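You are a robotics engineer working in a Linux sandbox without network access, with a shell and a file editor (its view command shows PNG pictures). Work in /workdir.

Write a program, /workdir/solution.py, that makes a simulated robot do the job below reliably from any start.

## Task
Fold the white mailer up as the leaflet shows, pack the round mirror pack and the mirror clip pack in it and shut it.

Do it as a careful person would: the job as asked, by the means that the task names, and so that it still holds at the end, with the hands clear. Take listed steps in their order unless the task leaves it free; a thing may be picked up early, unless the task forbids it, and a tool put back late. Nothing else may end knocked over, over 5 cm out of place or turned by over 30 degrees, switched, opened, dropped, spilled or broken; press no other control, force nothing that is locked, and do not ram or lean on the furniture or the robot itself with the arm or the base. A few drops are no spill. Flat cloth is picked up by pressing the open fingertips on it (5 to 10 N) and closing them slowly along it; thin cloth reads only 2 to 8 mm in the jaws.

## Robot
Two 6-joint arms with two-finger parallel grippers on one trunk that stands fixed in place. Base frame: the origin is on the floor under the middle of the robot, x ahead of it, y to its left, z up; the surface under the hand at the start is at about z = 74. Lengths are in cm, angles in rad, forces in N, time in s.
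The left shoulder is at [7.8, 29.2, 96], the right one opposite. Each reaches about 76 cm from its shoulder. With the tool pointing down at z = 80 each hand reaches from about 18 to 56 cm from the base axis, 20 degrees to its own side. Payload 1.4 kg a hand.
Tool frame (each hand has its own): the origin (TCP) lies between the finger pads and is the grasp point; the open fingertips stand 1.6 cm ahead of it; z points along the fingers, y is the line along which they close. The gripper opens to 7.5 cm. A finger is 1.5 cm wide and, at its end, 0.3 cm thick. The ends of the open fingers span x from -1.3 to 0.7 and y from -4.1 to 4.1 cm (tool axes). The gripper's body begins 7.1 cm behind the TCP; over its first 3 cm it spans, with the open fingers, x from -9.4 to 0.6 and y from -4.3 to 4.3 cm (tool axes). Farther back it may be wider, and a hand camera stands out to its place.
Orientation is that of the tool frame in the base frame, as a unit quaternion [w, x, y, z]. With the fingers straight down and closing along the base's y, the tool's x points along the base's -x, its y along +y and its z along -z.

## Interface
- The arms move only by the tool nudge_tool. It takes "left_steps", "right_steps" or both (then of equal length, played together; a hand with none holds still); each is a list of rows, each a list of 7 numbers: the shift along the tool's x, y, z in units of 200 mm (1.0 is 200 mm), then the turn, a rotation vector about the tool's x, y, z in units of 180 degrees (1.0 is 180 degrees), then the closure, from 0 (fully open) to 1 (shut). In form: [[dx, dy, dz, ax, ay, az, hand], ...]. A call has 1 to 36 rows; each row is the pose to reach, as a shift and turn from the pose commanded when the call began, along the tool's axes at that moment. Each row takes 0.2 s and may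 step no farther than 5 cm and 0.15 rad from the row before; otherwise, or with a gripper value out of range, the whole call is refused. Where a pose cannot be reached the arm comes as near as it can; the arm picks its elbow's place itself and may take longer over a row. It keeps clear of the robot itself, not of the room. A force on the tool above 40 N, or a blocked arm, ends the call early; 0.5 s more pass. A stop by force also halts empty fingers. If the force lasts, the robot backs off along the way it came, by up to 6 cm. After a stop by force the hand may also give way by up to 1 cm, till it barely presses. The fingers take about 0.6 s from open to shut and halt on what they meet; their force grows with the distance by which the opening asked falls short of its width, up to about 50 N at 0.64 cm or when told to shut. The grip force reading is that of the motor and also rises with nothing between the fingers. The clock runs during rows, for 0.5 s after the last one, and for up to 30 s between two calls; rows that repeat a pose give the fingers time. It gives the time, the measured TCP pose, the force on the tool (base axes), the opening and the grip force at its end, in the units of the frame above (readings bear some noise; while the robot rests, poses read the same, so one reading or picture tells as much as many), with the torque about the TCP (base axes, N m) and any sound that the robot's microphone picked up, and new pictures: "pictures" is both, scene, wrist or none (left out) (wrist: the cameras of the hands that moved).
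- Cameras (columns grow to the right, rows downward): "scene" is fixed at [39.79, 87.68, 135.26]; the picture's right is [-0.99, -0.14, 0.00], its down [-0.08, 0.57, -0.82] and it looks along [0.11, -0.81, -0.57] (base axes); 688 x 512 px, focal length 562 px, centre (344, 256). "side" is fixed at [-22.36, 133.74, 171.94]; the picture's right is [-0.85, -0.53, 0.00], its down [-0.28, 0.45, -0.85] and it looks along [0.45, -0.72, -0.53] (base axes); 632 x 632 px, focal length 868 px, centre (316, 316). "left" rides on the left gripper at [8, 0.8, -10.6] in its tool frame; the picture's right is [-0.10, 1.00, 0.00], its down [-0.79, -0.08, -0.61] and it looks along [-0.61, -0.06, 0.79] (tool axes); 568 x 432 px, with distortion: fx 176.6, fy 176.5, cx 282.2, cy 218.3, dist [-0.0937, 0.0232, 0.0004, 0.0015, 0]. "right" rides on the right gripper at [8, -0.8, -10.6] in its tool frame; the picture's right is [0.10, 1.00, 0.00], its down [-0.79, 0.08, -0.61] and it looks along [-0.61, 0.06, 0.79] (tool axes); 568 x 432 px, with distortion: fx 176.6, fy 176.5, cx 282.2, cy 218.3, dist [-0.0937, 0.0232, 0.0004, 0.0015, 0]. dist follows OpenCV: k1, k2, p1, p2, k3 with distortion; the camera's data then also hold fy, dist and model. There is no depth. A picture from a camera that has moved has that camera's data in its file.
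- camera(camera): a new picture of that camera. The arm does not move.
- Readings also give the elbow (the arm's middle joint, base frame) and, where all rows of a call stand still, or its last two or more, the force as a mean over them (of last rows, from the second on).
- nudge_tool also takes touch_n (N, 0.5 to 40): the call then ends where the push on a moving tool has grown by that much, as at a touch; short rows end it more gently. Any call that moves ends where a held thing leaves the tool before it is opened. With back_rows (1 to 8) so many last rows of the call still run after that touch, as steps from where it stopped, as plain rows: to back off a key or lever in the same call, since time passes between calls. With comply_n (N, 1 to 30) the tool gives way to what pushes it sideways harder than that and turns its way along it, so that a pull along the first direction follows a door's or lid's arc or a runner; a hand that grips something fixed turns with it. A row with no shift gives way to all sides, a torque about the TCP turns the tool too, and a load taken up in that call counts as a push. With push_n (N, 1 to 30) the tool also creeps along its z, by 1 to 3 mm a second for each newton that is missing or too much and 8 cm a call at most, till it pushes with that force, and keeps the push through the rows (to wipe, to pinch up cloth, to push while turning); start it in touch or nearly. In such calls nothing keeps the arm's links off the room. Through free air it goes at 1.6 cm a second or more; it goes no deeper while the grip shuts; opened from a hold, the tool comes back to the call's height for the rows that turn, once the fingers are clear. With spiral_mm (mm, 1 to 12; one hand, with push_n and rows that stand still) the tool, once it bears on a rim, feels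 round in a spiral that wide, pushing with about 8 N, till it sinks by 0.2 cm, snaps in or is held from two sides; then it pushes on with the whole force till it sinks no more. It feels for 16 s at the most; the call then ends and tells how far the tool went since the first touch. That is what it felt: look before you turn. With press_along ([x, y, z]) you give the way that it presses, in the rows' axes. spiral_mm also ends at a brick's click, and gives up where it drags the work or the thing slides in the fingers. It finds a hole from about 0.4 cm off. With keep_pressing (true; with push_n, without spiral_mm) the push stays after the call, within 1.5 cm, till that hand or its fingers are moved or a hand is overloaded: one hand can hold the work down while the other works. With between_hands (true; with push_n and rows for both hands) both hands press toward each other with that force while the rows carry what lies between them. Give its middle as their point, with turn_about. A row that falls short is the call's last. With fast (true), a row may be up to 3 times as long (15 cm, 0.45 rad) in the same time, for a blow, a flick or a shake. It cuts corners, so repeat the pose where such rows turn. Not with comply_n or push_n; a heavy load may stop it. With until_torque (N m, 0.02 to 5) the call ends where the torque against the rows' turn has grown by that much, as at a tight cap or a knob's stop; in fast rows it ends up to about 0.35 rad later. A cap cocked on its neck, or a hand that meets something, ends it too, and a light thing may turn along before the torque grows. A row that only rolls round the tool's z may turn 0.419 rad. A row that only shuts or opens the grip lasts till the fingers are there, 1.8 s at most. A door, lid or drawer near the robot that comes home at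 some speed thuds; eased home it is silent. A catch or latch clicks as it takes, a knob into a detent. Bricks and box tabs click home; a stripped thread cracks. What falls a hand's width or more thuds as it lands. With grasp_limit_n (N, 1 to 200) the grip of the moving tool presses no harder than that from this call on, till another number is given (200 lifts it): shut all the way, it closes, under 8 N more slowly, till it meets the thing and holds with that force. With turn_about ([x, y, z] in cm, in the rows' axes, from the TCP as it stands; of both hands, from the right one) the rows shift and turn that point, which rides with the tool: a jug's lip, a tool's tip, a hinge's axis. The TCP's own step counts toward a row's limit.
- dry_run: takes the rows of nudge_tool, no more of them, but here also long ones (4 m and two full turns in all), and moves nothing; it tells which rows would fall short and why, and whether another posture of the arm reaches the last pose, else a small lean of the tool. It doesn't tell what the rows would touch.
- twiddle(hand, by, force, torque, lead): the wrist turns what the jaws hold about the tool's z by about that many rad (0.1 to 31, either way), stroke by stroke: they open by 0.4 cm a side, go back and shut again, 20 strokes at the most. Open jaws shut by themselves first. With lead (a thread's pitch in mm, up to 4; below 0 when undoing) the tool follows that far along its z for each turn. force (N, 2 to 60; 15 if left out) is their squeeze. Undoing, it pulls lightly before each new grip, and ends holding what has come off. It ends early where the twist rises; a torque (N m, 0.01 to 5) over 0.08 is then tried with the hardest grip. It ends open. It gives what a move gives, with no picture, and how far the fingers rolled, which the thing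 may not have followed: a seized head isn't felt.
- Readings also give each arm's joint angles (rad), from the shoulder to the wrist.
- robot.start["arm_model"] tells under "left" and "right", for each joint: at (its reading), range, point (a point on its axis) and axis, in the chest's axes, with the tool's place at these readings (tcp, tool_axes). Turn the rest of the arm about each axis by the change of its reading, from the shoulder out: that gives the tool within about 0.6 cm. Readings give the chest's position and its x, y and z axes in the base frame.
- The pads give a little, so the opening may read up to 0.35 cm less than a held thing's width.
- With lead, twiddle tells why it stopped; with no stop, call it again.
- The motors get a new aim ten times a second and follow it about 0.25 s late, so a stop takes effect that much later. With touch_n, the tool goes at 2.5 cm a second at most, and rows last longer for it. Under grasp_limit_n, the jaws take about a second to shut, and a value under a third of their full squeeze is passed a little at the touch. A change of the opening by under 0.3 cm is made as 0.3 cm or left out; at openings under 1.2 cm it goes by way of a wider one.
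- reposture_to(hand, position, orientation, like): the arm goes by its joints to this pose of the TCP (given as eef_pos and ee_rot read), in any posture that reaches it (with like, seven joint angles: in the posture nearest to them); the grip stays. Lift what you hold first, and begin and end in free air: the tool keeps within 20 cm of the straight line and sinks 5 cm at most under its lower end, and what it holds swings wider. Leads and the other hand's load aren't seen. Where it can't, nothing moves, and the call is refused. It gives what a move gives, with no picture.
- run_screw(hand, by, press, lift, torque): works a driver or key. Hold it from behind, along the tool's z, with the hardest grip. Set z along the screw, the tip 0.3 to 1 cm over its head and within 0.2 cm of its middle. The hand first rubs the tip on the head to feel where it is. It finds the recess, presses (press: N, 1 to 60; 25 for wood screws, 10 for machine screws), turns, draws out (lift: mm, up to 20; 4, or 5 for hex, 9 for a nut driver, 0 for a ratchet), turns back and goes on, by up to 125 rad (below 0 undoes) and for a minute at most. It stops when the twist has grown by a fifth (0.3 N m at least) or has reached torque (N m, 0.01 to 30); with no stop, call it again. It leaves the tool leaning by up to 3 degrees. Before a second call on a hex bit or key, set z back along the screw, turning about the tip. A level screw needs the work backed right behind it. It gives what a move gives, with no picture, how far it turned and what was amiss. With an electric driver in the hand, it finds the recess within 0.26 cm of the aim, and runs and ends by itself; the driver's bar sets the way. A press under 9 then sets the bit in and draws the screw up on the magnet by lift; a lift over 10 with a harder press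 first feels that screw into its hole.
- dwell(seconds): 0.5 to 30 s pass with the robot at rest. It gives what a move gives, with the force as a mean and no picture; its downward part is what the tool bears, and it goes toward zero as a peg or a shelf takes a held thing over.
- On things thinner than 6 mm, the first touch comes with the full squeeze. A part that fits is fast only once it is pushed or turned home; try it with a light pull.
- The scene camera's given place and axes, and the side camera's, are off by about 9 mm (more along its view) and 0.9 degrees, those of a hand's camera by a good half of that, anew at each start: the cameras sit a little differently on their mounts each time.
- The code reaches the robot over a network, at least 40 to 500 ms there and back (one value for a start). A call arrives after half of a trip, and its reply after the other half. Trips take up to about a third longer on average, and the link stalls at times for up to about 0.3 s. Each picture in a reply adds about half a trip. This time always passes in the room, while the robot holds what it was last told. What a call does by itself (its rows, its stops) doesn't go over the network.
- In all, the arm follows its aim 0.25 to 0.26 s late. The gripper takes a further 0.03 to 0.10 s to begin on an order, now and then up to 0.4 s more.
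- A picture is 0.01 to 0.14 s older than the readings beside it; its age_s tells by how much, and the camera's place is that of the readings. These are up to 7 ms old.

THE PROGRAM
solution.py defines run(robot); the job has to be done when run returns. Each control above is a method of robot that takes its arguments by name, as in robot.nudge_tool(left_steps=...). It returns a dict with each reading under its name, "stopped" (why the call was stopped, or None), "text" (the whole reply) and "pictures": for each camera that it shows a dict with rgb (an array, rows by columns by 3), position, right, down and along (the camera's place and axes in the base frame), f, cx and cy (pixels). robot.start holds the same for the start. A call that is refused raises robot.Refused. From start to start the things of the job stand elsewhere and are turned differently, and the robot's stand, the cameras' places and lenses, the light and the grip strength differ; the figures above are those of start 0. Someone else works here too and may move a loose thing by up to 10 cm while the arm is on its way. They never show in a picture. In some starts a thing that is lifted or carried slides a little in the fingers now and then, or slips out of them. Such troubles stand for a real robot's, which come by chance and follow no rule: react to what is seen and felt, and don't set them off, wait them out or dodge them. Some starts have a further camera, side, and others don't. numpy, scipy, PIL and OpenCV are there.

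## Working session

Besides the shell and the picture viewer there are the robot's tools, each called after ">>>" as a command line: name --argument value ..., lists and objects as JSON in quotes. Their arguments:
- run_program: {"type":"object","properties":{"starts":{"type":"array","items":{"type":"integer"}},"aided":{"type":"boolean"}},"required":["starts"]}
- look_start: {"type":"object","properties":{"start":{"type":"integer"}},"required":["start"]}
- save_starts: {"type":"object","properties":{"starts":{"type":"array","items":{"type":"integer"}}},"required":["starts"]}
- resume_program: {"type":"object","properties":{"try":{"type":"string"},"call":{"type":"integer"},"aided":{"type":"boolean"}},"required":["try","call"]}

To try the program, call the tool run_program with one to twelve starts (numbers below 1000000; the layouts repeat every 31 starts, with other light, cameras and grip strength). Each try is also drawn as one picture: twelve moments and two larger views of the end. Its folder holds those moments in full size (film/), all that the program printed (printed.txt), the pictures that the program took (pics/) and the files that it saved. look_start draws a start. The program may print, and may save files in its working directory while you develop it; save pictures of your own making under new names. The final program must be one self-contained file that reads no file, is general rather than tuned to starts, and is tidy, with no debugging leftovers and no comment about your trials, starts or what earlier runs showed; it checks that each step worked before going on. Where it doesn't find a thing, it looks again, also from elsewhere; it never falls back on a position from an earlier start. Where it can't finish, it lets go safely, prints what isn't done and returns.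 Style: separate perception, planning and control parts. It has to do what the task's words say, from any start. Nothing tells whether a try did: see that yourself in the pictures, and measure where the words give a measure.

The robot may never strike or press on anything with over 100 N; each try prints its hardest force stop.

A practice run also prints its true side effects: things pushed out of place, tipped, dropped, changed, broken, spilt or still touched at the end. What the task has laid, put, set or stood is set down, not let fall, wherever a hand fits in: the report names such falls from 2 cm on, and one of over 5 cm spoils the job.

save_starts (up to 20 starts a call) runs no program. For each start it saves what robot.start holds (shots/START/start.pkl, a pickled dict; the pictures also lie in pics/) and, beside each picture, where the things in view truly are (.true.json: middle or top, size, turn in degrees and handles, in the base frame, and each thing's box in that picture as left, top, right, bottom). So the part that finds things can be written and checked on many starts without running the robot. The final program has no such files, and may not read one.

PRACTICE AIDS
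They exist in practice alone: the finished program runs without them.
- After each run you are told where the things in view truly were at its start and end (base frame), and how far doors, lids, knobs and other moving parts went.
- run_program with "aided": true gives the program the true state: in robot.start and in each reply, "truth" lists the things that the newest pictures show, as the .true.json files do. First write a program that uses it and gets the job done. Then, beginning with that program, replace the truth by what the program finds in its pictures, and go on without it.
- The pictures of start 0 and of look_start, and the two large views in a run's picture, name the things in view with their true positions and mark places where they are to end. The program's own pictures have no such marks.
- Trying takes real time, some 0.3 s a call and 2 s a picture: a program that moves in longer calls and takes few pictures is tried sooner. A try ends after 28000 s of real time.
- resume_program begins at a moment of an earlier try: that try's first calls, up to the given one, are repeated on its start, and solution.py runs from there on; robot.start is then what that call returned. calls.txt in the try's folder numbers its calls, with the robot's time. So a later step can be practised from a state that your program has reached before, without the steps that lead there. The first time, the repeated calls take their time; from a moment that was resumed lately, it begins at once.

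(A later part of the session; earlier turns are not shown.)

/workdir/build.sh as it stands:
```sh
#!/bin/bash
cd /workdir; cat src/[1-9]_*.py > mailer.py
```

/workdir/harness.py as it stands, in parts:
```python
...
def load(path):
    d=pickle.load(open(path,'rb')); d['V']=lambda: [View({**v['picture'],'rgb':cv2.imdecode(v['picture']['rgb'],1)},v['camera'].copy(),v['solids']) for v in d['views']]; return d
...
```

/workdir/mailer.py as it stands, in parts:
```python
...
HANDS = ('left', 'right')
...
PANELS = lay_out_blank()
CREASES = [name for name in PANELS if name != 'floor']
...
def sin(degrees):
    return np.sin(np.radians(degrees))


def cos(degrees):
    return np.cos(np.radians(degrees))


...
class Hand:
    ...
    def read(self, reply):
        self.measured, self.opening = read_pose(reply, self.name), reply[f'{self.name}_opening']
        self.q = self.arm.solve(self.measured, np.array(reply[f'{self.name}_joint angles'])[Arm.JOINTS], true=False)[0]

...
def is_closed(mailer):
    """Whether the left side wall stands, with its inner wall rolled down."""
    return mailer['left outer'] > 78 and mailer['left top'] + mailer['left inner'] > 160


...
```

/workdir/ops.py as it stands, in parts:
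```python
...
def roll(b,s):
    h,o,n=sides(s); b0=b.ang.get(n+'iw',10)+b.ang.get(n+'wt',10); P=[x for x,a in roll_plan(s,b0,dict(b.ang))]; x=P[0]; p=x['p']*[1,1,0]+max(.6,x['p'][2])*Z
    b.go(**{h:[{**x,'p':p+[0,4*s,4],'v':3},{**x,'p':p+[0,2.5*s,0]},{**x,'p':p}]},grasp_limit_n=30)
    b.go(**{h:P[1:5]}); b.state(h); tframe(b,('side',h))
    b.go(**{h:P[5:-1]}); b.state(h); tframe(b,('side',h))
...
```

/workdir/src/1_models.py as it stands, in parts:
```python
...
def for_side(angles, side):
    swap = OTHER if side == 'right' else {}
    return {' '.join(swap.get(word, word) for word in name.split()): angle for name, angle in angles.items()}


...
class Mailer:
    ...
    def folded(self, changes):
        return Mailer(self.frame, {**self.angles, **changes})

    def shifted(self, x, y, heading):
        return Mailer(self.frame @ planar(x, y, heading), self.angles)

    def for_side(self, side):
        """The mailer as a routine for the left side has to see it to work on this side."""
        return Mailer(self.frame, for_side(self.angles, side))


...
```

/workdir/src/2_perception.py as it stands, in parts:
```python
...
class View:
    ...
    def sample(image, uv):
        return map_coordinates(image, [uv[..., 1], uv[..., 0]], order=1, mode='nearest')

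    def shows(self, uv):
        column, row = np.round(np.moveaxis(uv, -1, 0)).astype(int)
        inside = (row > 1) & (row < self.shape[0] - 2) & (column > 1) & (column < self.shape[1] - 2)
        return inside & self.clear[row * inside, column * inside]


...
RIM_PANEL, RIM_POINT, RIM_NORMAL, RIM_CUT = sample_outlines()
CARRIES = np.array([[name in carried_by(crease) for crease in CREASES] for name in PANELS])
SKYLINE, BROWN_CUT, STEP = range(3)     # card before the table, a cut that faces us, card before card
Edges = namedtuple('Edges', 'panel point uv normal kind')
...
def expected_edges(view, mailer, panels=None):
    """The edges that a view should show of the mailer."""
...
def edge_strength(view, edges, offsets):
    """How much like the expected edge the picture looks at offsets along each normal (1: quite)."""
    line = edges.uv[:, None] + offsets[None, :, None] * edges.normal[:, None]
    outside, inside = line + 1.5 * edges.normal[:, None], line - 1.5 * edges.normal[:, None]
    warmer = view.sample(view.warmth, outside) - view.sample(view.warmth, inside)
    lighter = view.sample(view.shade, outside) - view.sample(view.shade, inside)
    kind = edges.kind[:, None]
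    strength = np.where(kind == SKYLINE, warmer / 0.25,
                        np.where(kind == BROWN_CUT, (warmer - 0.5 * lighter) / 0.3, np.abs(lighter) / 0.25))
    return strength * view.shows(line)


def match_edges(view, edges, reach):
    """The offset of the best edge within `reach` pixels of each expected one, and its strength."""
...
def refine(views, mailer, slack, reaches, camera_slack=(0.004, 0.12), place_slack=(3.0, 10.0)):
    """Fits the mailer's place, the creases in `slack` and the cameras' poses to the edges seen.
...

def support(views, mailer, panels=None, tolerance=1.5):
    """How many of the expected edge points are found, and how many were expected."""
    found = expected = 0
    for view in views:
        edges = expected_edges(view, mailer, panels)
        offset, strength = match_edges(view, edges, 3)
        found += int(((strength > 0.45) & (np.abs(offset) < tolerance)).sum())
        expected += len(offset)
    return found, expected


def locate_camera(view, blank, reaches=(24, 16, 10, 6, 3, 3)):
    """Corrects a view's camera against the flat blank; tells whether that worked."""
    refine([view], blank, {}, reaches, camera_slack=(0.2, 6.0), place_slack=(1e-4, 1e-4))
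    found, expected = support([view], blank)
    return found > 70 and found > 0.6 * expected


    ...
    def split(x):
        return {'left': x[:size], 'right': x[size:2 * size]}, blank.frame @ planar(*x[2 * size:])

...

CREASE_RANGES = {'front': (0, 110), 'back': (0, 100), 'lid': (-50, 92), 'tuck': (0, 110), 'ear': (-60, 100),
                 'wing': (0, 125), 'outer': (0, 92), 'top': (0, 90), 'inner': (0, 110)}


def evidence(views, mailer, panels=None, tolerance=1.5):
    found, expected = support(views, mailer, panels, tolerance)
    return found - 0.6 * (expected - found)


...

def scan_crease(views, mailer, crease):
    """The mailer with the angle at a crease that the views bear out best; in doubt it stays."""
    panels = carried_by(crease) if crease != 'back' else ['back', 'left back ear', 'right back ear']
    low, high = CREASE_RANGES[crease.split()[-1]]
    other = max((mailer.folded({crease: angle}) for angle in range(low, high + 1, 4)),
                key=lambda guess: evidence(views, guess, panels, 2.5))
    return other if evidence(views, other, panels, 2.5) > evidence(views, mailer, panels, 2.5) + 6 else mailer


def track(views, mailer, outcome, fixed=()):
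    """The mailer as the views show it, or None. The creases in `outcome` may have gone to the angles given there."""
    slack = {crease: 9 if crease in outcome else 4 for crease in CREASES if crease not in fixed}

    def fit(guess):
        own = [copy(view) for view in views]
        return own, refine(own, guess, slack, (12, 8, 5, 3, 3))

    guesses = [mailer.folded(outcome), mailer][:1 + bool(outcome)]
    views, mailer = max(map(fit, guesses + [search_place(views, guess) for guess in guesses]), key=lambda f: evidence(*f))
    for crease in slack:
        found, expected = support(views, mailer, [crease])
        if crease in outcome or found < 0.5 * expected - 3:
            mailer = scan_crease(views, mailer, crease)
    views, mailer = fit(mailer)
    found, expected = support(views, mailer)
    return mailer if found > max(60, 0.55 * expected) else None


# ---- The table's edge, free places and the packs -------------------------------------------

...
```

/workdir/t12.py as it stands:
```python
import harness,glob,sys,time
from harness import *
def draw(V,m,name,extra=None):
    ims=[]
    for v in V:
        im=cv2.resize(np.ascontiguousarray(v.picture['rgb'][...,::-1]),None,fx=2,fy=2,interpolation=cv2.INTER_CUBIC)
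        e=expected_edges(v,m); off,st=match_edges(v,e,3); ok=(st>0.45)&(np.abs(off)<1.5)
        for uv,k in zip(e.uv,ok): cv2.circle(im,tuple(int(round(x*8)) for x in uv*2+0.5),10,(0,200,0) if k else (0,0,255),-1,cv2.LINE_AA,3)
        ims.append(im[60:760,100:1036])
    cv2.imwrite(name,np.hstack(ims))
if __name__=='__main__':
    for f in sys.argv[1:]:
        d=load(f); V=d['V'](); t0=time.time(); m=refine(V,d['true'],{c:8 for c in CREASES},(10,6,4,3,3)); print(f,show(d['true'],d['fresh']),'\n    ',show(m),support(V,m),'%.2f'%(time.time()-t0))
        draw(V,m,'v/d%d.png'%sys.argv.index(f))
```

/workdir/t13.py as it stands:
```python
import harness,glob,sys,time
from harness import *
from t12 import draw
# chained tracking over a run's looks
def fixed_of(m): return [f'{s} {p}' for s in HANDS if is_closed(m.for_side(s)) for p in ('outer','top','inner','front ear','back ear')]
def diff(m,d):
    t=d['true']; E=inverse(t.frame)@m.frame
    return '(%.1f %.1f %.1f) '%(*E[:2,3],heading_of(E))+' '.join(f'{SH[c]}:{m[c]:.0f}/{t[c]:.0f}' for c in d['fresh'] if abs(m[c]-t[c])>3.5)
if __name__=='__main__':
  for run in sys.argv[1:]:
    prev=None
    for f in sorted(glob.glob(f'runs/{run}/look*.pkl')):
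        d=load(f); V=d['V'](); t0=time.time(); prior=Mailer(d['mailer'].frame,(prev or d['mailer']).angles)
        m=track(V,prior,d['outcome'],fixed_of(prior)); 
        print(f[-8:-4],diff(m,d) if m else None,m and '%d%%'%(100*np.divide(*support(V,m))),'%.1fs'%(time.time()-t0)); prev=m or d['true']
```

```bash
cd /workdir && python3 - <<'F'
p='src/2_perception.py'; s=open(p).read()
old=s[s.index("def scan_crease("):s.index("def track(")]
new='''def scan_crease(views, mailer, crease):
    """The mailer with the angle at a crease that the views bear out best; in doubt it stays."""
    def guess(angle):
        if crease.endswith('inner'):    # the narrow wall top shares the inner wall's bend
            return mailer.folded({crease: angle / 2, PANELS[crease].parent: angle / 2})
        return mailer.folded({crease: angle, **({'lid': mailer['lid'] + mailer['back'] - angle} if crease == 'back' else {})})

    low, high = CREASE_RANGES[crease.split()[-1]]
    other = max(map(guess, range(low, high + 1, 4)), key=lambda m: evidence(views, m, 2.5))
    return other if evidence(views, other, 2.5) > evidence(views, mailer, 2.5) + 8 else mailer


'''
s=s.replace(old,new)
s=s.replace("""def evidence(views, mailer, panels=None, tolerance=1.5):
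    found, expected = support(views, mailer, panels, tolerance)""","""def evidence(views, mailer, tolerance=1.5):
    found, expected = support(views, mailer, None, tolerance)""")
s=s.replace("""'outer': (0, 92), 'top': (0, 90), 'inner': (0, 110)}""","""'outer': (0, 92), 'inner': (0, 180)}""")
s=s.replace("for crease in CREASES if crease not in fixed}","for crease in CREASES\n             if crease not in fixed and not crease.endswith('top')}")
s=s.replace("np.where(kind == SKYLINE, warmer / 0.25,","np.where(kind == SKYLINE, np.maximum(warmer / 0.25, -lighter / 0.6),")
open(p,'w').write(s)
p='t13.py'; s=open(p).read()
s=s.replace("""for c in d['fresh'] if abs(m[c]-t[c])>3.5)""","""for c in d['fresh'] if abs(m[c]-t[c])>3.5 and c[-3:] not in('top','ner'))+''.join(f' {h[0]}bend:{a:.0f}/{b:.0f}' for h in HANDS for a,b in [[x[h+' top']+x[h+' inner'] for x in (m,t)]] if abs(a-b)>4)""")
s=s.replace("""m and '%d%%'%(100*np.divide(*support(V,m))),""","""'%d%%'%(100*np.divide(*LAST[-1])),""").replace("if __name__","""LAST=[]
_s=M.support
def sup(*a): r=_s(*a); LAST[:]=[r]; return r
M.support=sup
if __name__""").replace("prev=m or d['true']","prev=m or d['true']; prev=prev.folded({c:90 for c in fixed_of(prev)})").replace("if is_closed(m.for_side(s))","if is_closed(m.for_side(s)) and (s=='left' or '075' not in run)")
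open(p,'w').write(s)
F
./build.sh
export OMP_NUM_THREADS=1; (python3 t13.py 075_start1 > v/a.txt &  python3 t13.py 075_start8 > v/b.txt; wait); cat v/a.txt v/b.txt
```

```text
0076 (0.0 -0.0 -0.1)  87% 1.0s
0088 (0.1 0.0 0.1)  85% 1.0s
0100 (0.1 0.0 -0.0)  82% 2.1s
0115 (0.1 -0.1 -0.1) l:-30/-27 85% 4.2s
0126 (0.1 -0.0 0.1)  96% 1.0s
0140 (0.1 0.0 0.0) b:86/83 l:-33/-29 96% 2.1s
0152 (0.0 -0.0 0.1)  93% 2.9s
0160 (0.1 -0.0 0.2)  93% 2.1s
0170 (0.1 -0.1 -0.1)  94% 2.2s
0181 (0.1 -0.1 -0.1)  94% 2.2s
0191 (0.0 0.0 0.1)  92% 2.0s
0202 (-0.0 0.1 0.1)  88% 2.2s
0229 (0.0 -0.1 -0.0)  87% 2.3s
0240 (0.0 0.1 0.4) rfe:-1/81 86% 1.5s
0252 (0.1 -0.1 -0.1) rfe:-2/81 85% 2.3s
0262 (0.1 0.0 0.2) rfe:-1/81 88% 2.2s
0278 (0.1 -0.0 -0.0) rfe:-1/81 82% 4.4s
0294 (0.1 0.0 -0.1) rfe:-1/81 82% 4.5s
0310 (0.1 0.0 0.0) rfe:-2/81 82% 4.4s
0326 (0.1 -0.0 -0.1) rfe:-1/81 lbend:97/93 82% 4.6s
0080 (0.0 -0.1 0.2)  89% 1.0s
0098 (0.0 0.0 0.3)  80% 1.0s
0115 (0.1 -0.1 0.1)  78% 0.9s
0125 (0.1 -0.0 -0.1)  77% 1.0s
0133 (0.1 -0.0 0.1)  77% 1.0s
0145 (0.0 -0.2 -0.0)  76% 2.5s
0160 (0.0 -0.1 -0.3)  74% 4.4s
0173 (0.1 -0.1 0.2)  95% 0.9s
0185 (0.0 0.0 -0.0)  94% 2.1s
0197 (0.1 -0.1 0.1)  95% 3.2s
0208 (-0.0 -0.0 0.2)  95% 1.0s
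0216 (0.1 -0.1 0.2)  90% 2.0s
0226 (0.0 -0.2 -0.1)  96% 2.1s
0237 (0.1 -0.2 -0.1)  95% 2.3s
0247 (0.0 -0.1 0.2)  93% 2.3s
0258 (0.0 0.0 0.1) l:-32/-28 88% 2.5s
0270 (-0.0 -0.1 0.1) l:-32/-28 88% 2.5s
0280 (-0.0 -0.1 0.3)  89% 2.6s
0290 (-0.0 -0.1 0.3)  89% 2.1s
0310 (0.1 -0.1 0.1)  lbend:112/179 88% 5.1s
0322 (-0.0 0.0 -0.0)  lbend:112/179 89% 2.2s
0342 (0.1 0.0 -0.2)  lbend:112/179 rbend:111/179 90% 4.3s
0350 (0.0 -0.1 -0.3)  lbend:113/179 rbend:110/179 89% 0.9s
0371 (-0.0 -0.0 -0.2)  lbend:107/179 rbend:106/179 86% 1.5s
0389 (0.0 0.0 -0.2)  lbend:105/179 rbend:103/178 88% 1.5s
0404 (0.2 -0.0 -0.1)  lbend:105/179 rbend:106/150 85% 2.6s
0414 (0.1 -0.2 -0.4)  lbend:100/179 rbend:105/147 86% 2.8s
0429 (0.2 0.1 -0.1)  lbend:96/179 rbend:104/146 89% 2.8s
0439 (0.2 0.2 -0.0)  lbend:94/179 rbend:106/143 83% 2.6s
0450 (0.2 0.1 -0.1)  lbend:93/179 rbend:108/142 75% 1.0s
0465 (0.1 -0.0 0.1)  lbend:117/179 rbend:109/141 82% 2.7s
0476 (0.1 -0.2 0.7) tk:59/54 rw:107/101 ro:84/51 lbend:112/179 rbend:56/116 75% 1.5s
0488 None 28% 4.9s
0500 (0.1 -0.2 0.5) rw:105/100 85% 0.9s
0512 None 40% 3.4s
0524 (0.2 -0.2 0.6) rw:105/100 88% 0.9s
0536 None 52% 3.4s
0548 (0.2 -0.2 0.6) rfe:91/87 rw:104/99 88% 0.9s
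0560 None 41% 3.8s
0572 (0.1 -0.2 0.5) rw:103/98 87% 0.9s
```

```bash
cd /workdir && python3 t12.py runs/075_start1/look0240.pkl runs/075_start8/look0488.pkl; python3 -c "
import cv2,numpy as np
cv2.imwrite('v/m.png',cv2.resize(np.vstack([cv2.imread('v/d%d.png'%i) for i in (1,2)]),None,fx=.85,fy=.85,interpolation=cv2.INTER_AREA))"
```

```text
runs/075_start1/look0240.pkl (40.1 -0.0 -0.5) f=89 b=77 l=-29 lfe=80 lbe=83 lw=15 rfe=81 rbe=84 
     (40.1 0.1 -0.1) f=89 b=79 l=-32 lfe=81 lbe=84 lw=14 rfe=80 ri=-2 (450, 527) 0.09
runs/075_start8/look0488.pkl (38.5 -8.6 79.6) f=90 b=91 tk=54 lw=101 lt=81 li=98 rw=100 ro~51 rt~52 ri=67 
     (38.5 -8.5 80.2) f=93 b=93 tk=57 lw=101 lt=81 li=98 rw=106 ro=57 rt=52 ri=63 (375, 439) 0.09
```

View /workdir/v/m.png

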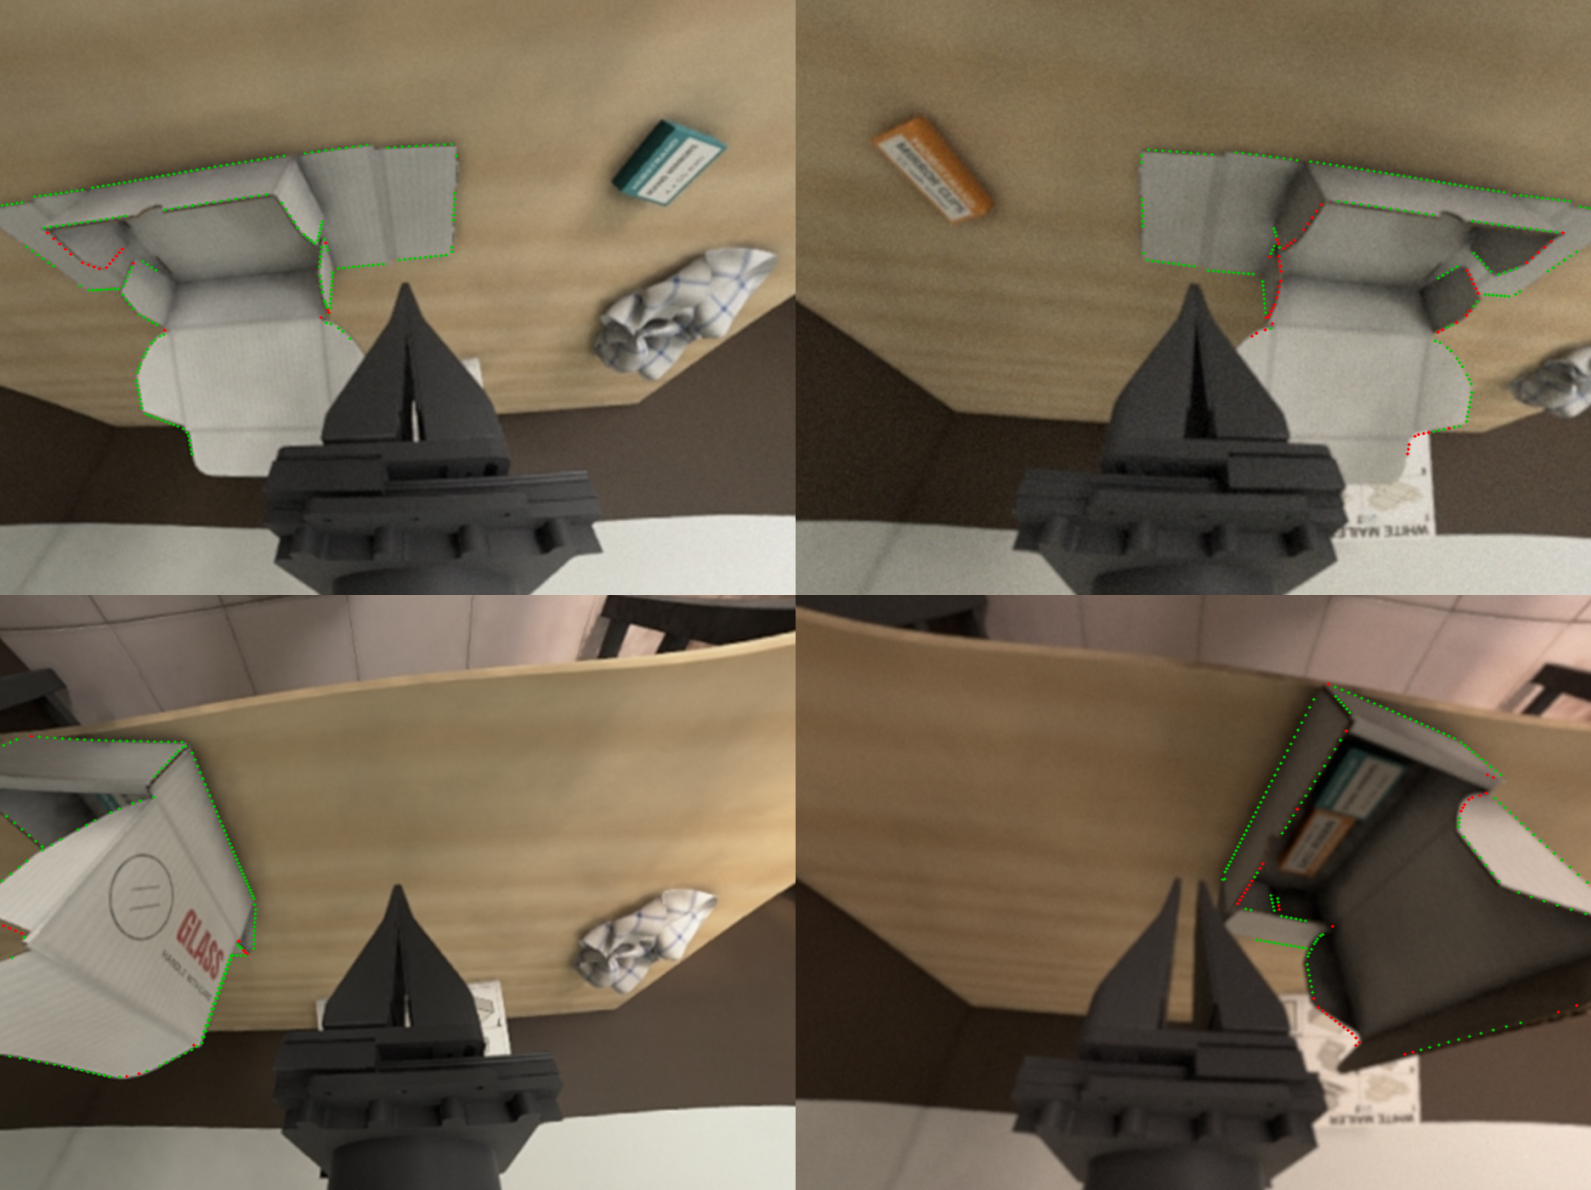

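```bash
cd /workdir && python3 - <<'F'
p='src/2_perception.py'; s=open(p).read()
old=s[s.index("def evidence("):s.index("def scan_crease(")]
new='''def evidence(views, mailer):
    """How well the views bear the mailer out; an outline before the table counts most."""
    kinds, found = edges_found(views, mailer, tolerance=2.5)
    return np.where(kinds == SKYLINE, np.where(found, 1, -1), np.where(found, 0.5, -0.15)).sum()


'''
s=s.replace(old,new)
old=s[s.index("def support("):s.index("def locate_camera(")]
new='''def edges_found(views, mailer, panels=None, tolerance=1.5):
    """The kind of each expected edge point, and whether the views show it."""
    kinds, found = [], []
    for view in views:
        edges = expected_edges(view, mailer, panels)
        offset, strength = match_edges(view, edges, 3)
        kinds.append(edges.kind)
        found.append((strength > 0.45) & (np.abs(offset) < tolerance))
    return np.concatenate(kinds), np.concatenate(found)


def is_seen(views, mailer, share):
    found = edges_found(views, mailer)[1]
    return found.sum() > max(70, share * len(found))


'''
s=s.replace(old,new)
s=s.replace("""    found, expected = support([view], blank)
    return found > 70 and found > 0.6 * expected
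""","""    return is_seen([view], blank, 0.6)
""")
old=s[s.index("    low, high = CREASE_RANGES"):s.index("# ---- The table's edge, free")]
new='''    low, high = CREASE_RANGES[crease.split()[-1]]
    other = max(map(guess, range(low, high + 1, 4)), key=lambda m: evidence(views, m))
    return other if evidence(views, other) > evidence(views, mailer) + 8 else mailer


def track(views, mailer, outcome, fixed=()):
    """The mailer as the views show it, or None. The creases in `outcome` may have gone to the angles given there."""
    slack = {crease: 9 if crease in outcome else 4 for crease in CREASES
             if crease not in fixed and not crease.endswith('top')}

    def best_fit(guesses, reaches=(12, 8, 5, 3, 3)):
        trials = [[copy(view) for view in views] for _ in guesses]
        return max(((own, refine(own, guess, slack, reaches)) for own, guess in zip(trials, guesses)),
                   key=lambda fit: evidence(*fit))

    guesses = [mailer.folded(outcome), mailer][:1 + bool(outcome)]
    fit = best_fit(guesses)
    for radius in (3, 6, 9, 12):
        if not is_seen(*fit, 0.65):
            around = [guess.shifted(radius * np.cos(a), radius * np.sin(a), heading) for guess in guesses
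                      for a in np.arange(0, 2 * np.pi, 3 / radius) for heading in (-12, 0, 12)]
            fit = best_fit([fit[1], best_fit(around, (20, 12, 6))[1]])
    own, mailer = fit
    for crease in slack:
        found = edges_found(own, mailer, [crease])[1]
        rolled_down = crease.endswith('inner') and mailer[crease.replace('inner', 'outer')] > 78
        if (crease in outcome or found.sum() < 0.5 * len(found) - 3) and not rolled_down:
            mailer = scan_crease(own, mailer, crease)
    fit = best_fit([mailer])
    return fit[1] if is_seen(*fit, 0.6) else None


'''
s=s.replace(old,new)
open(p,'w').write(s)
for p in ('t12.py','t13.py'):
    s=open(p).read()
    s=s.replace("support(V,m),","edges_found(V,m)[1].mean(),").replace("_s=M.support","_s=M.edges_found").replace("def sup(*a): r=_s(*a); LAST[:]=[r]; return r","def sup(*a,**k): r=_s(*a,**k); LAST[:]=[(r[1].sum(),len(r[1]))]; return r").replace("M.support=sup","M.edges_found=sup")
    open(p,'w').write(s)
F
./build.sh
export OMP_NUM_THREADS=1; (python3 t13.py 075_start1 > v/a.txt &  python3 t13.py 075_start8 > v/b.txt; wait); cat v/a.txt v/b.txt | grep -v ')  [89][0-9]% '
```

```text
0088 (0.1 0.1 0.2) rfe:-4/0 85% 0.3s
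0100 (0.1 0.1 0.1) rfe:-4/0 rbe:-4/0 83% 0.8s
0115 (0.1 -0.1 -0.0) l:-31/-27 85% 2.9s
0126 (0.1 -0.0 0.1) l:-32/-29 95% 0.3s
0140 (0.1 0.1 0.1) b:86/83 l:-34/-29 95% 0.8s
0202 (-0.0 0.1 0.1) l:-33/-29 87% 0.9s
0229 (0.0 -0.1 -0.0) l:-32/-29 86% 0.9s
0240 (0.0 0.1 0.4) rfe:-1/81 l:-32/-29 85% 0.8s
0252 (0.1 -0.1 -0.2) rfe:-2/81 rbend:-4/0 85% 1.0s
0262 (0.0 0.0 0.2) rfe:-1/81 87% 0.7s
0278 (0.0 -0.1 0.2) lfe:94/83 rfe:-3/81 f:108/86 lbend:86/81 72% 2.8s
0294 (0.0 -0.1 0.0) lfe:94/84 rfe:-2/81 rbe:88/83 f:103/86 lbend:92/86 69% 3.3s
0310 (0.1 -0.0 0.1) lfe:92/88 rfe:-2/81 rbe:88/83 l:-33/-29 lbend:93/88 80% 3.2s
0326 (0.1 -0.1 0.1) lfe:54/87 rfe:-3/81 rbe:90/83 f:111/90 lbend:101/93 72% 3.3s
0115 (0.1 -0.1 0.1)  78% 0.6s
0125 (0.1 0.1 -0.1)  74% 0.3s
0133 (0.1 -0.0 0.1)  77% 0.3s
0145 (0.0 -0.2 -0.1)  77% 1.1s
0160 (0.0 -0.1 -0.3)  75% 3.0s
0185 (0.0 0.0 -0.1) l:-31/-28 94% 0.8s
0258 (0.0 0.0 0.1) l:-32/-28 86% 0.9s
0270 (-0.1 -0.1 0.1) l:-32/-28 87% 0.9s
0290 (-0.0 -0.1 0.2) lfe:0/82 rfe:2/82 f:69/92 88% 1.9s
0310 (0.1 -0.0 0.0) f:109/88 rfe:-2/82 77% 3.0s
0322 (-0.0 0.1 -0.0) f:108/88 rfe:-2/82 rbend:6/11 80% 1.5s
0342 (0.0 0.0 -0.3) f:109/88 83% 2.5s
0350 (-0.0 -0.1 -0.4) f:109/88 84% 0.4s
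0371 (-0.1 0.0 -0.2) f:118/88 86% 0.3s
0389 (-0.1 0.0 -0.4) f:106/88 rfe:95/90 85% 0.3s
0404 (0.2 -0.0 -0.1) rfe:95/89 rbend:180/150 89% 1.3s
0414 (0.1 -0.2 -0.4) rfe:95/89 rbend:180/147 90% 1.8s
0429 (0.2 0.0 -0.1) rfe:94/89 rbend:180/146 90% 1.3s
0439 (0.2 0.1 -0.0) rfe:94/89 rbend:180/143 86% 1.2s
0450 (0.2 0.2 -0.1) rfe:94/89 ro:83/87 rbend:180/142 79% 0.3s
0465 (0.2 -0.0 0.2) rfe:94/89 ro:82/86 rbend:180/141 81% 1.8s
0476 (0.1 -0.1 0.7) tk:60/54 rfe:98/87 rbe:12/88 rw:107/101 ro:78/51 rbend:180/116 74% 0.9s
0488 (0.1 -0.0 0.5) f:93/90 tk:58/54 rfe:99/87 rw:110/100 rbend:77/119 82% 5.0s
0500 (0.1 -0.1 0.5) rfe:98/87 rbe:16/88 rw:107/100 rbend:79/119 84% 0.3s
0512 (0.0 -0.0 0.4) rfe:99/87 rw:120/100 rbend:88/118 76% 4.4s
0524 (0.1 -0.1 0.5) rfe:99/87 rbe:15/88 rw:121/100 rbend:94/118 81% 0.3s
0536 (0.1 -0.0 0.4) rfe:103/87 rw:107/99 rbend:92/118 81% 5.0s
0548 (0.1 -0.1 0.6) rfe:103/87 rbe:18/88 rw:105/99 rbend:97/118 80% 0.3s
0560 (0.0 -0.0 0.3) f:117/90 rfe:110/87 rw:108/98 rbend:97/118 78% 10.2s
0572 (0.1 -0.1 0.5) f:116/90 rfe:110/87 rbe:22/88 rw:104/98 rbend:99/118 81% 0.3s
```

```bash
cd /workdir && cat > t14.py <<'F'
import harness,glob,sys,time
from harness import *
P=[];K=[];N=[]
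fs=sorted(glob.glob('runs/075_start*/look*.pkl'))
for f in fs[::2]:
    d=load(f); V=d['V'](); m=refine(V,d['true'],{c:2 for c in CREASES},(8,4,3,3))
    for v in V:
        e=expected_edges(v,m); o=np.arange(-12,12.1,0.5); line=e.uv[:,None]+o[None,:,None]*e.normal[:,None]
        P.append(np.stack([v.sample(v.warmth,line)-v.wood_warmth,v.sample(v.shade,line)-v.wood_shade,v.sample(v.redness,line)-v.wood_redness],1)); K.append(e.kind); N.append(e.panel)
P=np.concatenate(P);K=np.concatenate(K);N=np.concatenate(N); np.savez('v/prof.npz',P=P,K=K,N=N)
np.set_printoptions(precision=2,suppress=True,linewidth=200)
for k in range(3):
    p=P[K==k]; print(k,len(p))
    for c in range(2): print('  ',np.median(p[:,c,14:37:2],0))
p=P[K==1]; dark=p[:,1,20]<p[:,1,32]-0.3
for sel in (dark,~dark):
    print(sel.sum())
    for c in range(2): print('  ',np.median(p[sel][:,c,14:37:2],0))
F
OMP_NUM_THREADS=1 python3 t14.py
```

```text
0 11489
   [-0.32 -0.32 -0.31 -0.3  -0.25 -0.17 -0.08 -0.03 -0.01 -0.   -0.   -0.  ]
   [ 0.13  0.12  0.11  0.09  0.01 -0.12 -0.2  -0.22 -0.21 -0.19 -0.18 -0.16]
1 2318
   [-0.31 -0.31 -0.31 -0.31 -0.3  -0.26 -0.21 -0.21 -0.25 -0.29 -0.3  -0.3 ]
   [ 0.07  0.09  0.1   0.11  0.05 -0.09 -0.28 -0.32 -0.21 -0.13 -0.12 -0.11]
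2 778
   [-0.3  -0.3  -0.3  -0.3  -0.3  -0.3  -0.3  -0.3  -0.31 -0.31 -0.31 -0.31]
   [-0.2  -0.21 -0.2  -0.2  -0.17 -0.15 -0.19 -0.19 -0.16 -0.15 -0.15 -0.14]
308
   [-0.24 -0.24 -0.24 -0.24 -0.22 -0.21 -0.23 -0.27 -0.3  -0.32 -0.33 -0.33]
   [-0.33 -0.33 -0.34 -0.33 -0.31 -0.23 -0.13  0.02  0.12  0.18  0.19  0.2 ]
2010
   [-0.32 -0.32 -0.32 -0.31 -0.3  -0.26 -0.21 -0.2  -0.25 -0.28 -0.3  -0.3 ]
   [ 0.12  0.14  0.16  0.16  0.1  -0.07 -0.3  -0.37 -0.26 -0.2  -0.18 -0.16]
```

```bash
cd /workdir && cat > t15.py <<'F'
import numpy as np
d=np.load('v/prof.npz'); P,K=d['P'],d['K']
def sh(a,k): return np.roll(a,-int(2*k),-1)
w,s,r=P[:,0],P[:,1],P[:,2]
old=((sh(w,1.5)-sh(w,-1.5))-0.5*(sh(s,1.5)-sh(s,-1.5)))/0.3
def ridge(a,c,h): return sh(a,c)-(sh(a,c+h)+sh(a,c-h))/2
def ridgemin(a,c,h): return sh(a,c)-np.maximum(sh(a,c+h),sh(a,c-h))
D={'old':old,'ridge':ridge(w,1.5,3)/0.1,'ridge2':(ridge(w,1.5,3)-0.25*ridge(s,1.5,3))/0.16,'ridge2.5':(ridge(w,1.5,2.5)-0.25*ridge(s,1.5,2.5))/0.14,'rmin':ridgemin(w-0.25*s,1.5,3)/0.1,'step':np.abs(sh(s,1.5)-sh(s,-1.5))/0.25,
 'mix':np.maximum(old,(sh(s,3)-sh(s,0))/0.4)}
def rate(S,c,tol=1.5):
    i=24+int(2*c); pk=(S>=np.roll(S,1,1))&(S>=np.roll(S,-1,1))&(S>0.45); return pk[:,i-int(2*tol):i+int(2*tol)+1].any(1).mean()
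for k in (1,2):
  for n,S in D.items():
    S=S[K==k]; dark=s[K==k][:,20]<s[K==k][:,32]-0.3
    print(k,n,'true %.2f dark %.2f'%(rate(S,0),rate(S[dark],0)),'false %.2f %.2f'%(rate(S,-6),rate(S,6)),'on skyline %.2f on step %.2f'%(rate(D[n][K==0],0,2.5),rate(D[n][K==2],0,2.5)))
F
python3 t15.py
```

```text
1 old true 0.70 dark 0.04 false 0.01 0.04 on skyline 0.92 on step 0.44
1 ridge true 0.74 dark 0.42 false 0.04 0.04 on skyline 0.93 on step 0.29
1 ridge2 true 0.78 dark 0.45 false 0.04 0.03 on skyline 0.89 on step 0.40
1 ridge2.5 true 0.79 dark 0.47 false 0.04 0.04 on skyline 0.87 on step 0.44
1 rmin true 0.71 dark 0.25 false 0.01 0.03 on skyline 0.23 on step 0.27
1 step true 0.87 dark 0.66 false 0.12 0.16 on skyline 0.87 on step 0.89
1 mix true 0.83 dark 0.81 false 0.06 0.09 on skyline 0.96 on step 0.76
2 old true 0.40 dark 0.01 false 0.04 0.09 on skyline 0.92 on step 0.44
2 ridge true 0.19 dark 0.08 false 0.05 0.09 on skyline 0.93 on step 0.29
2 ridge2 true 0.30 dark 0.06 false 0.04 0.12 on skyline 0.89 on step 0.40
2 ridge2.5 true 0.33 dark 0.07 false 0.04 0.11 on skyline 0.87 on step 0.44
2 rmin true 0.21 dark 0.02 false 0.04 0.08 on skyline 0.23 on step 0.27
2 step true 0.85 dark 0.97 false 0.10 0.26 on skyline 0.87 on step 0.89
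2 mix true 0.70 dark 0.89 false 0.07 0.17 on skyline 0.96 on step 0.76
```

```bash
cd /workdir && python3 - <<'F'
p='src/2_perception.py'; s=open(p).read()
old=s[s.index("    kind = edges.kind[:, None]\n    strength = np.where"):s.index("    return strength * view.shows(line)")]
new='''    beyond_cut = view.sample(view.shade, line + 3 * edges.normal[:, None]) - view.sample(view.shade, line)
    strength = np.choose(edges.kind[:, None], (np.maximum(warmer / 0.25, -lighter / 0.6),
                                               np.maximum((warmer - 0.5 * lighter) / 0.3, np.minimum(beyond_cut / 0.4, 0.7)),
                                               np.abs(lighter) / 0.25))
'''
s=s.replace(old,new)
s=s.replace("""CREASE_RANGES = {'front': (0, 110), 'back': (0, 100), 'lid': (-50, 92), 'tuck': (0, 110), 'ear': (-60, 100),
                 'wing': (0, 125), 'outer': (0, 92), 'inner': (0, 180)}""","""CREASE_RANGES = {'front': (0, 96), 'back': (0, 92), 'lid': (-40, 92), 'tuck': (0, 96), 'ear': (-48, 92),
                 'wing': (0, 112), 'outer': (0, 92), 'inner': (0, 160)}""")
s=s.replace("""        if (crease in outcome or found.sum() < 0.5 * len(found) - 3) and not rolled_down:
""","""        if (crease in bent or found.sum() < 0.3 * len(found) - 3) and not rolled_down:
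""")
s=s.replace("""    guesses = [mailer.folded(outcome), mailer][:1 + bool(outcome)]
""","""    bent = [crease for crease, angle in outcome.items() if abs(angle - mailer[crease]) > 15]
    guesses = [mailer.folded(outcome), mailer][:1 + bool(outcome)]
""")
s=s.replace("np.where(found, 0.5, -0.15)","np.where(found, 0.8, -0.4)")
open(p,'w').write(s)
F
./build.sh
export OMP_NUM_THREADS=1; (python3 t13.py 075_start1 > v/a.txt &  python3 t13.py 075_start8 > v/b.txt; wait); cat v/a.txt v/b.txt | grep -v ')  [789][0-9]% '
```

```text
0088 (0.1 0.1 0.2) rfe:-4/0 85% 0.3s
0100 (0.1 0.1 0.1) rfe:-4/0 rbe:-4/0 83% 0.9s
0115 (0.1 -0.1 -0.0) l:-30/-27 85% 2.4s
0126 (0.1 -0.0 0.1) l:-32/-29 95% 0.4s
0140 (0.1 0.1 0.1) b:86/83 l:-34/-29 95% 0.5s
0278 (0.1 0.0 -0.0)  lbend:85/81 85% 1.4s
0294 (0.1 0.0 -0.1) lfe:87/84 lbend:91/86 85% 1.3s
0310 (0.1 0.0 0.0)  lbend:92/88 86% 1.3s
0326 (0.1 0.0 -0.1) lfe:92/87 lbend:98/93 86% 1.4s
0185 (0.0 0.0 -0.1) l:-31/-28 94% 0.4s
0258 (0.0 0.0 0.1) l:-32/-28 93% 1.0s
0270 (-0.1 -0.1 0.1) l:-31/-28 93% 0.4s
0310 (0.1 -0.0 -0.0) lfe:84/90 89% 0.8s
0342 (0.1 -0.0 -0.2) rfe:82/90 rbe:84/90 92% 0.7s
0350 (0.0 -0.1 -0.3) rfe:82/90 rbe:85/90 93% 0.3s
0371 (-0.1 -0.0 -0.2) rfe:81/90 rbe:84/90 95% 0.3s
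0389 (-0.0 -0.0 -0.3) rfe:79/90 93% 0.3s
0404 (0.2 -0.0 -0.1) rfe:80/89 rbend:180/150 90% 0.8s
0414 (0.1 -0.2 -0.4) rfe:83/89 rbend:180/147 90% 0.8s
0429 (0.2 0.0 -0.1) rfe:84/89 rbend:180/146 91% 0.9s
0439 (0.2 0.1 -0.0) rfe:82/89 rbend:180/143 89% 0.8s
0450 (0.2 0.2 -0.0) rfe:83/89 ro:83/87 rbend:180/142 83% 0.3s
0465 (0.2 -0.0 0.2) rfe:84/89 ro:82/86 rbend:180/141 85% 0.8s
0476 (0.1 -0.1 0.7) tk:60/54 rw:107/101 ro:78/51 rbend:180/116 71% 0.3s
0488 (0.0 0.0 0.5) tk:58/54 rw:131/100 rbend:180/119 80% 4.2s
0500 (0.1 -0.1 0.5) rw:132/100 rbend:180/119 80% 0.3s
0512 (0.0 0.0 0.3) f:94/90 rw:129/100 rbend:179/118 77% 4.4s
0524 (0.1 -0.1 0.5) rw:130/100 rbend:179/118 80% 0.3s
0536 (0.0 -0.0 0.3) f:119/90 rw:143/99 rbend:180/118 72% 10.8s
0548 (0.1 -0.0 0.5) f:116/90 tk:58/54 rbe:101/88 rw:141/99 rbend:180/118 79% 0.3s
0560 (0.0 -0.0 0.4) f:118/90 rw:132/98 rbend:179/118 76% 10.2s
0572 (0.0 -0.0 0.4) f:115/90 tk:57/54 rbe:114/88 rw:133/98 rbend:179/118 79% 0.3s
```

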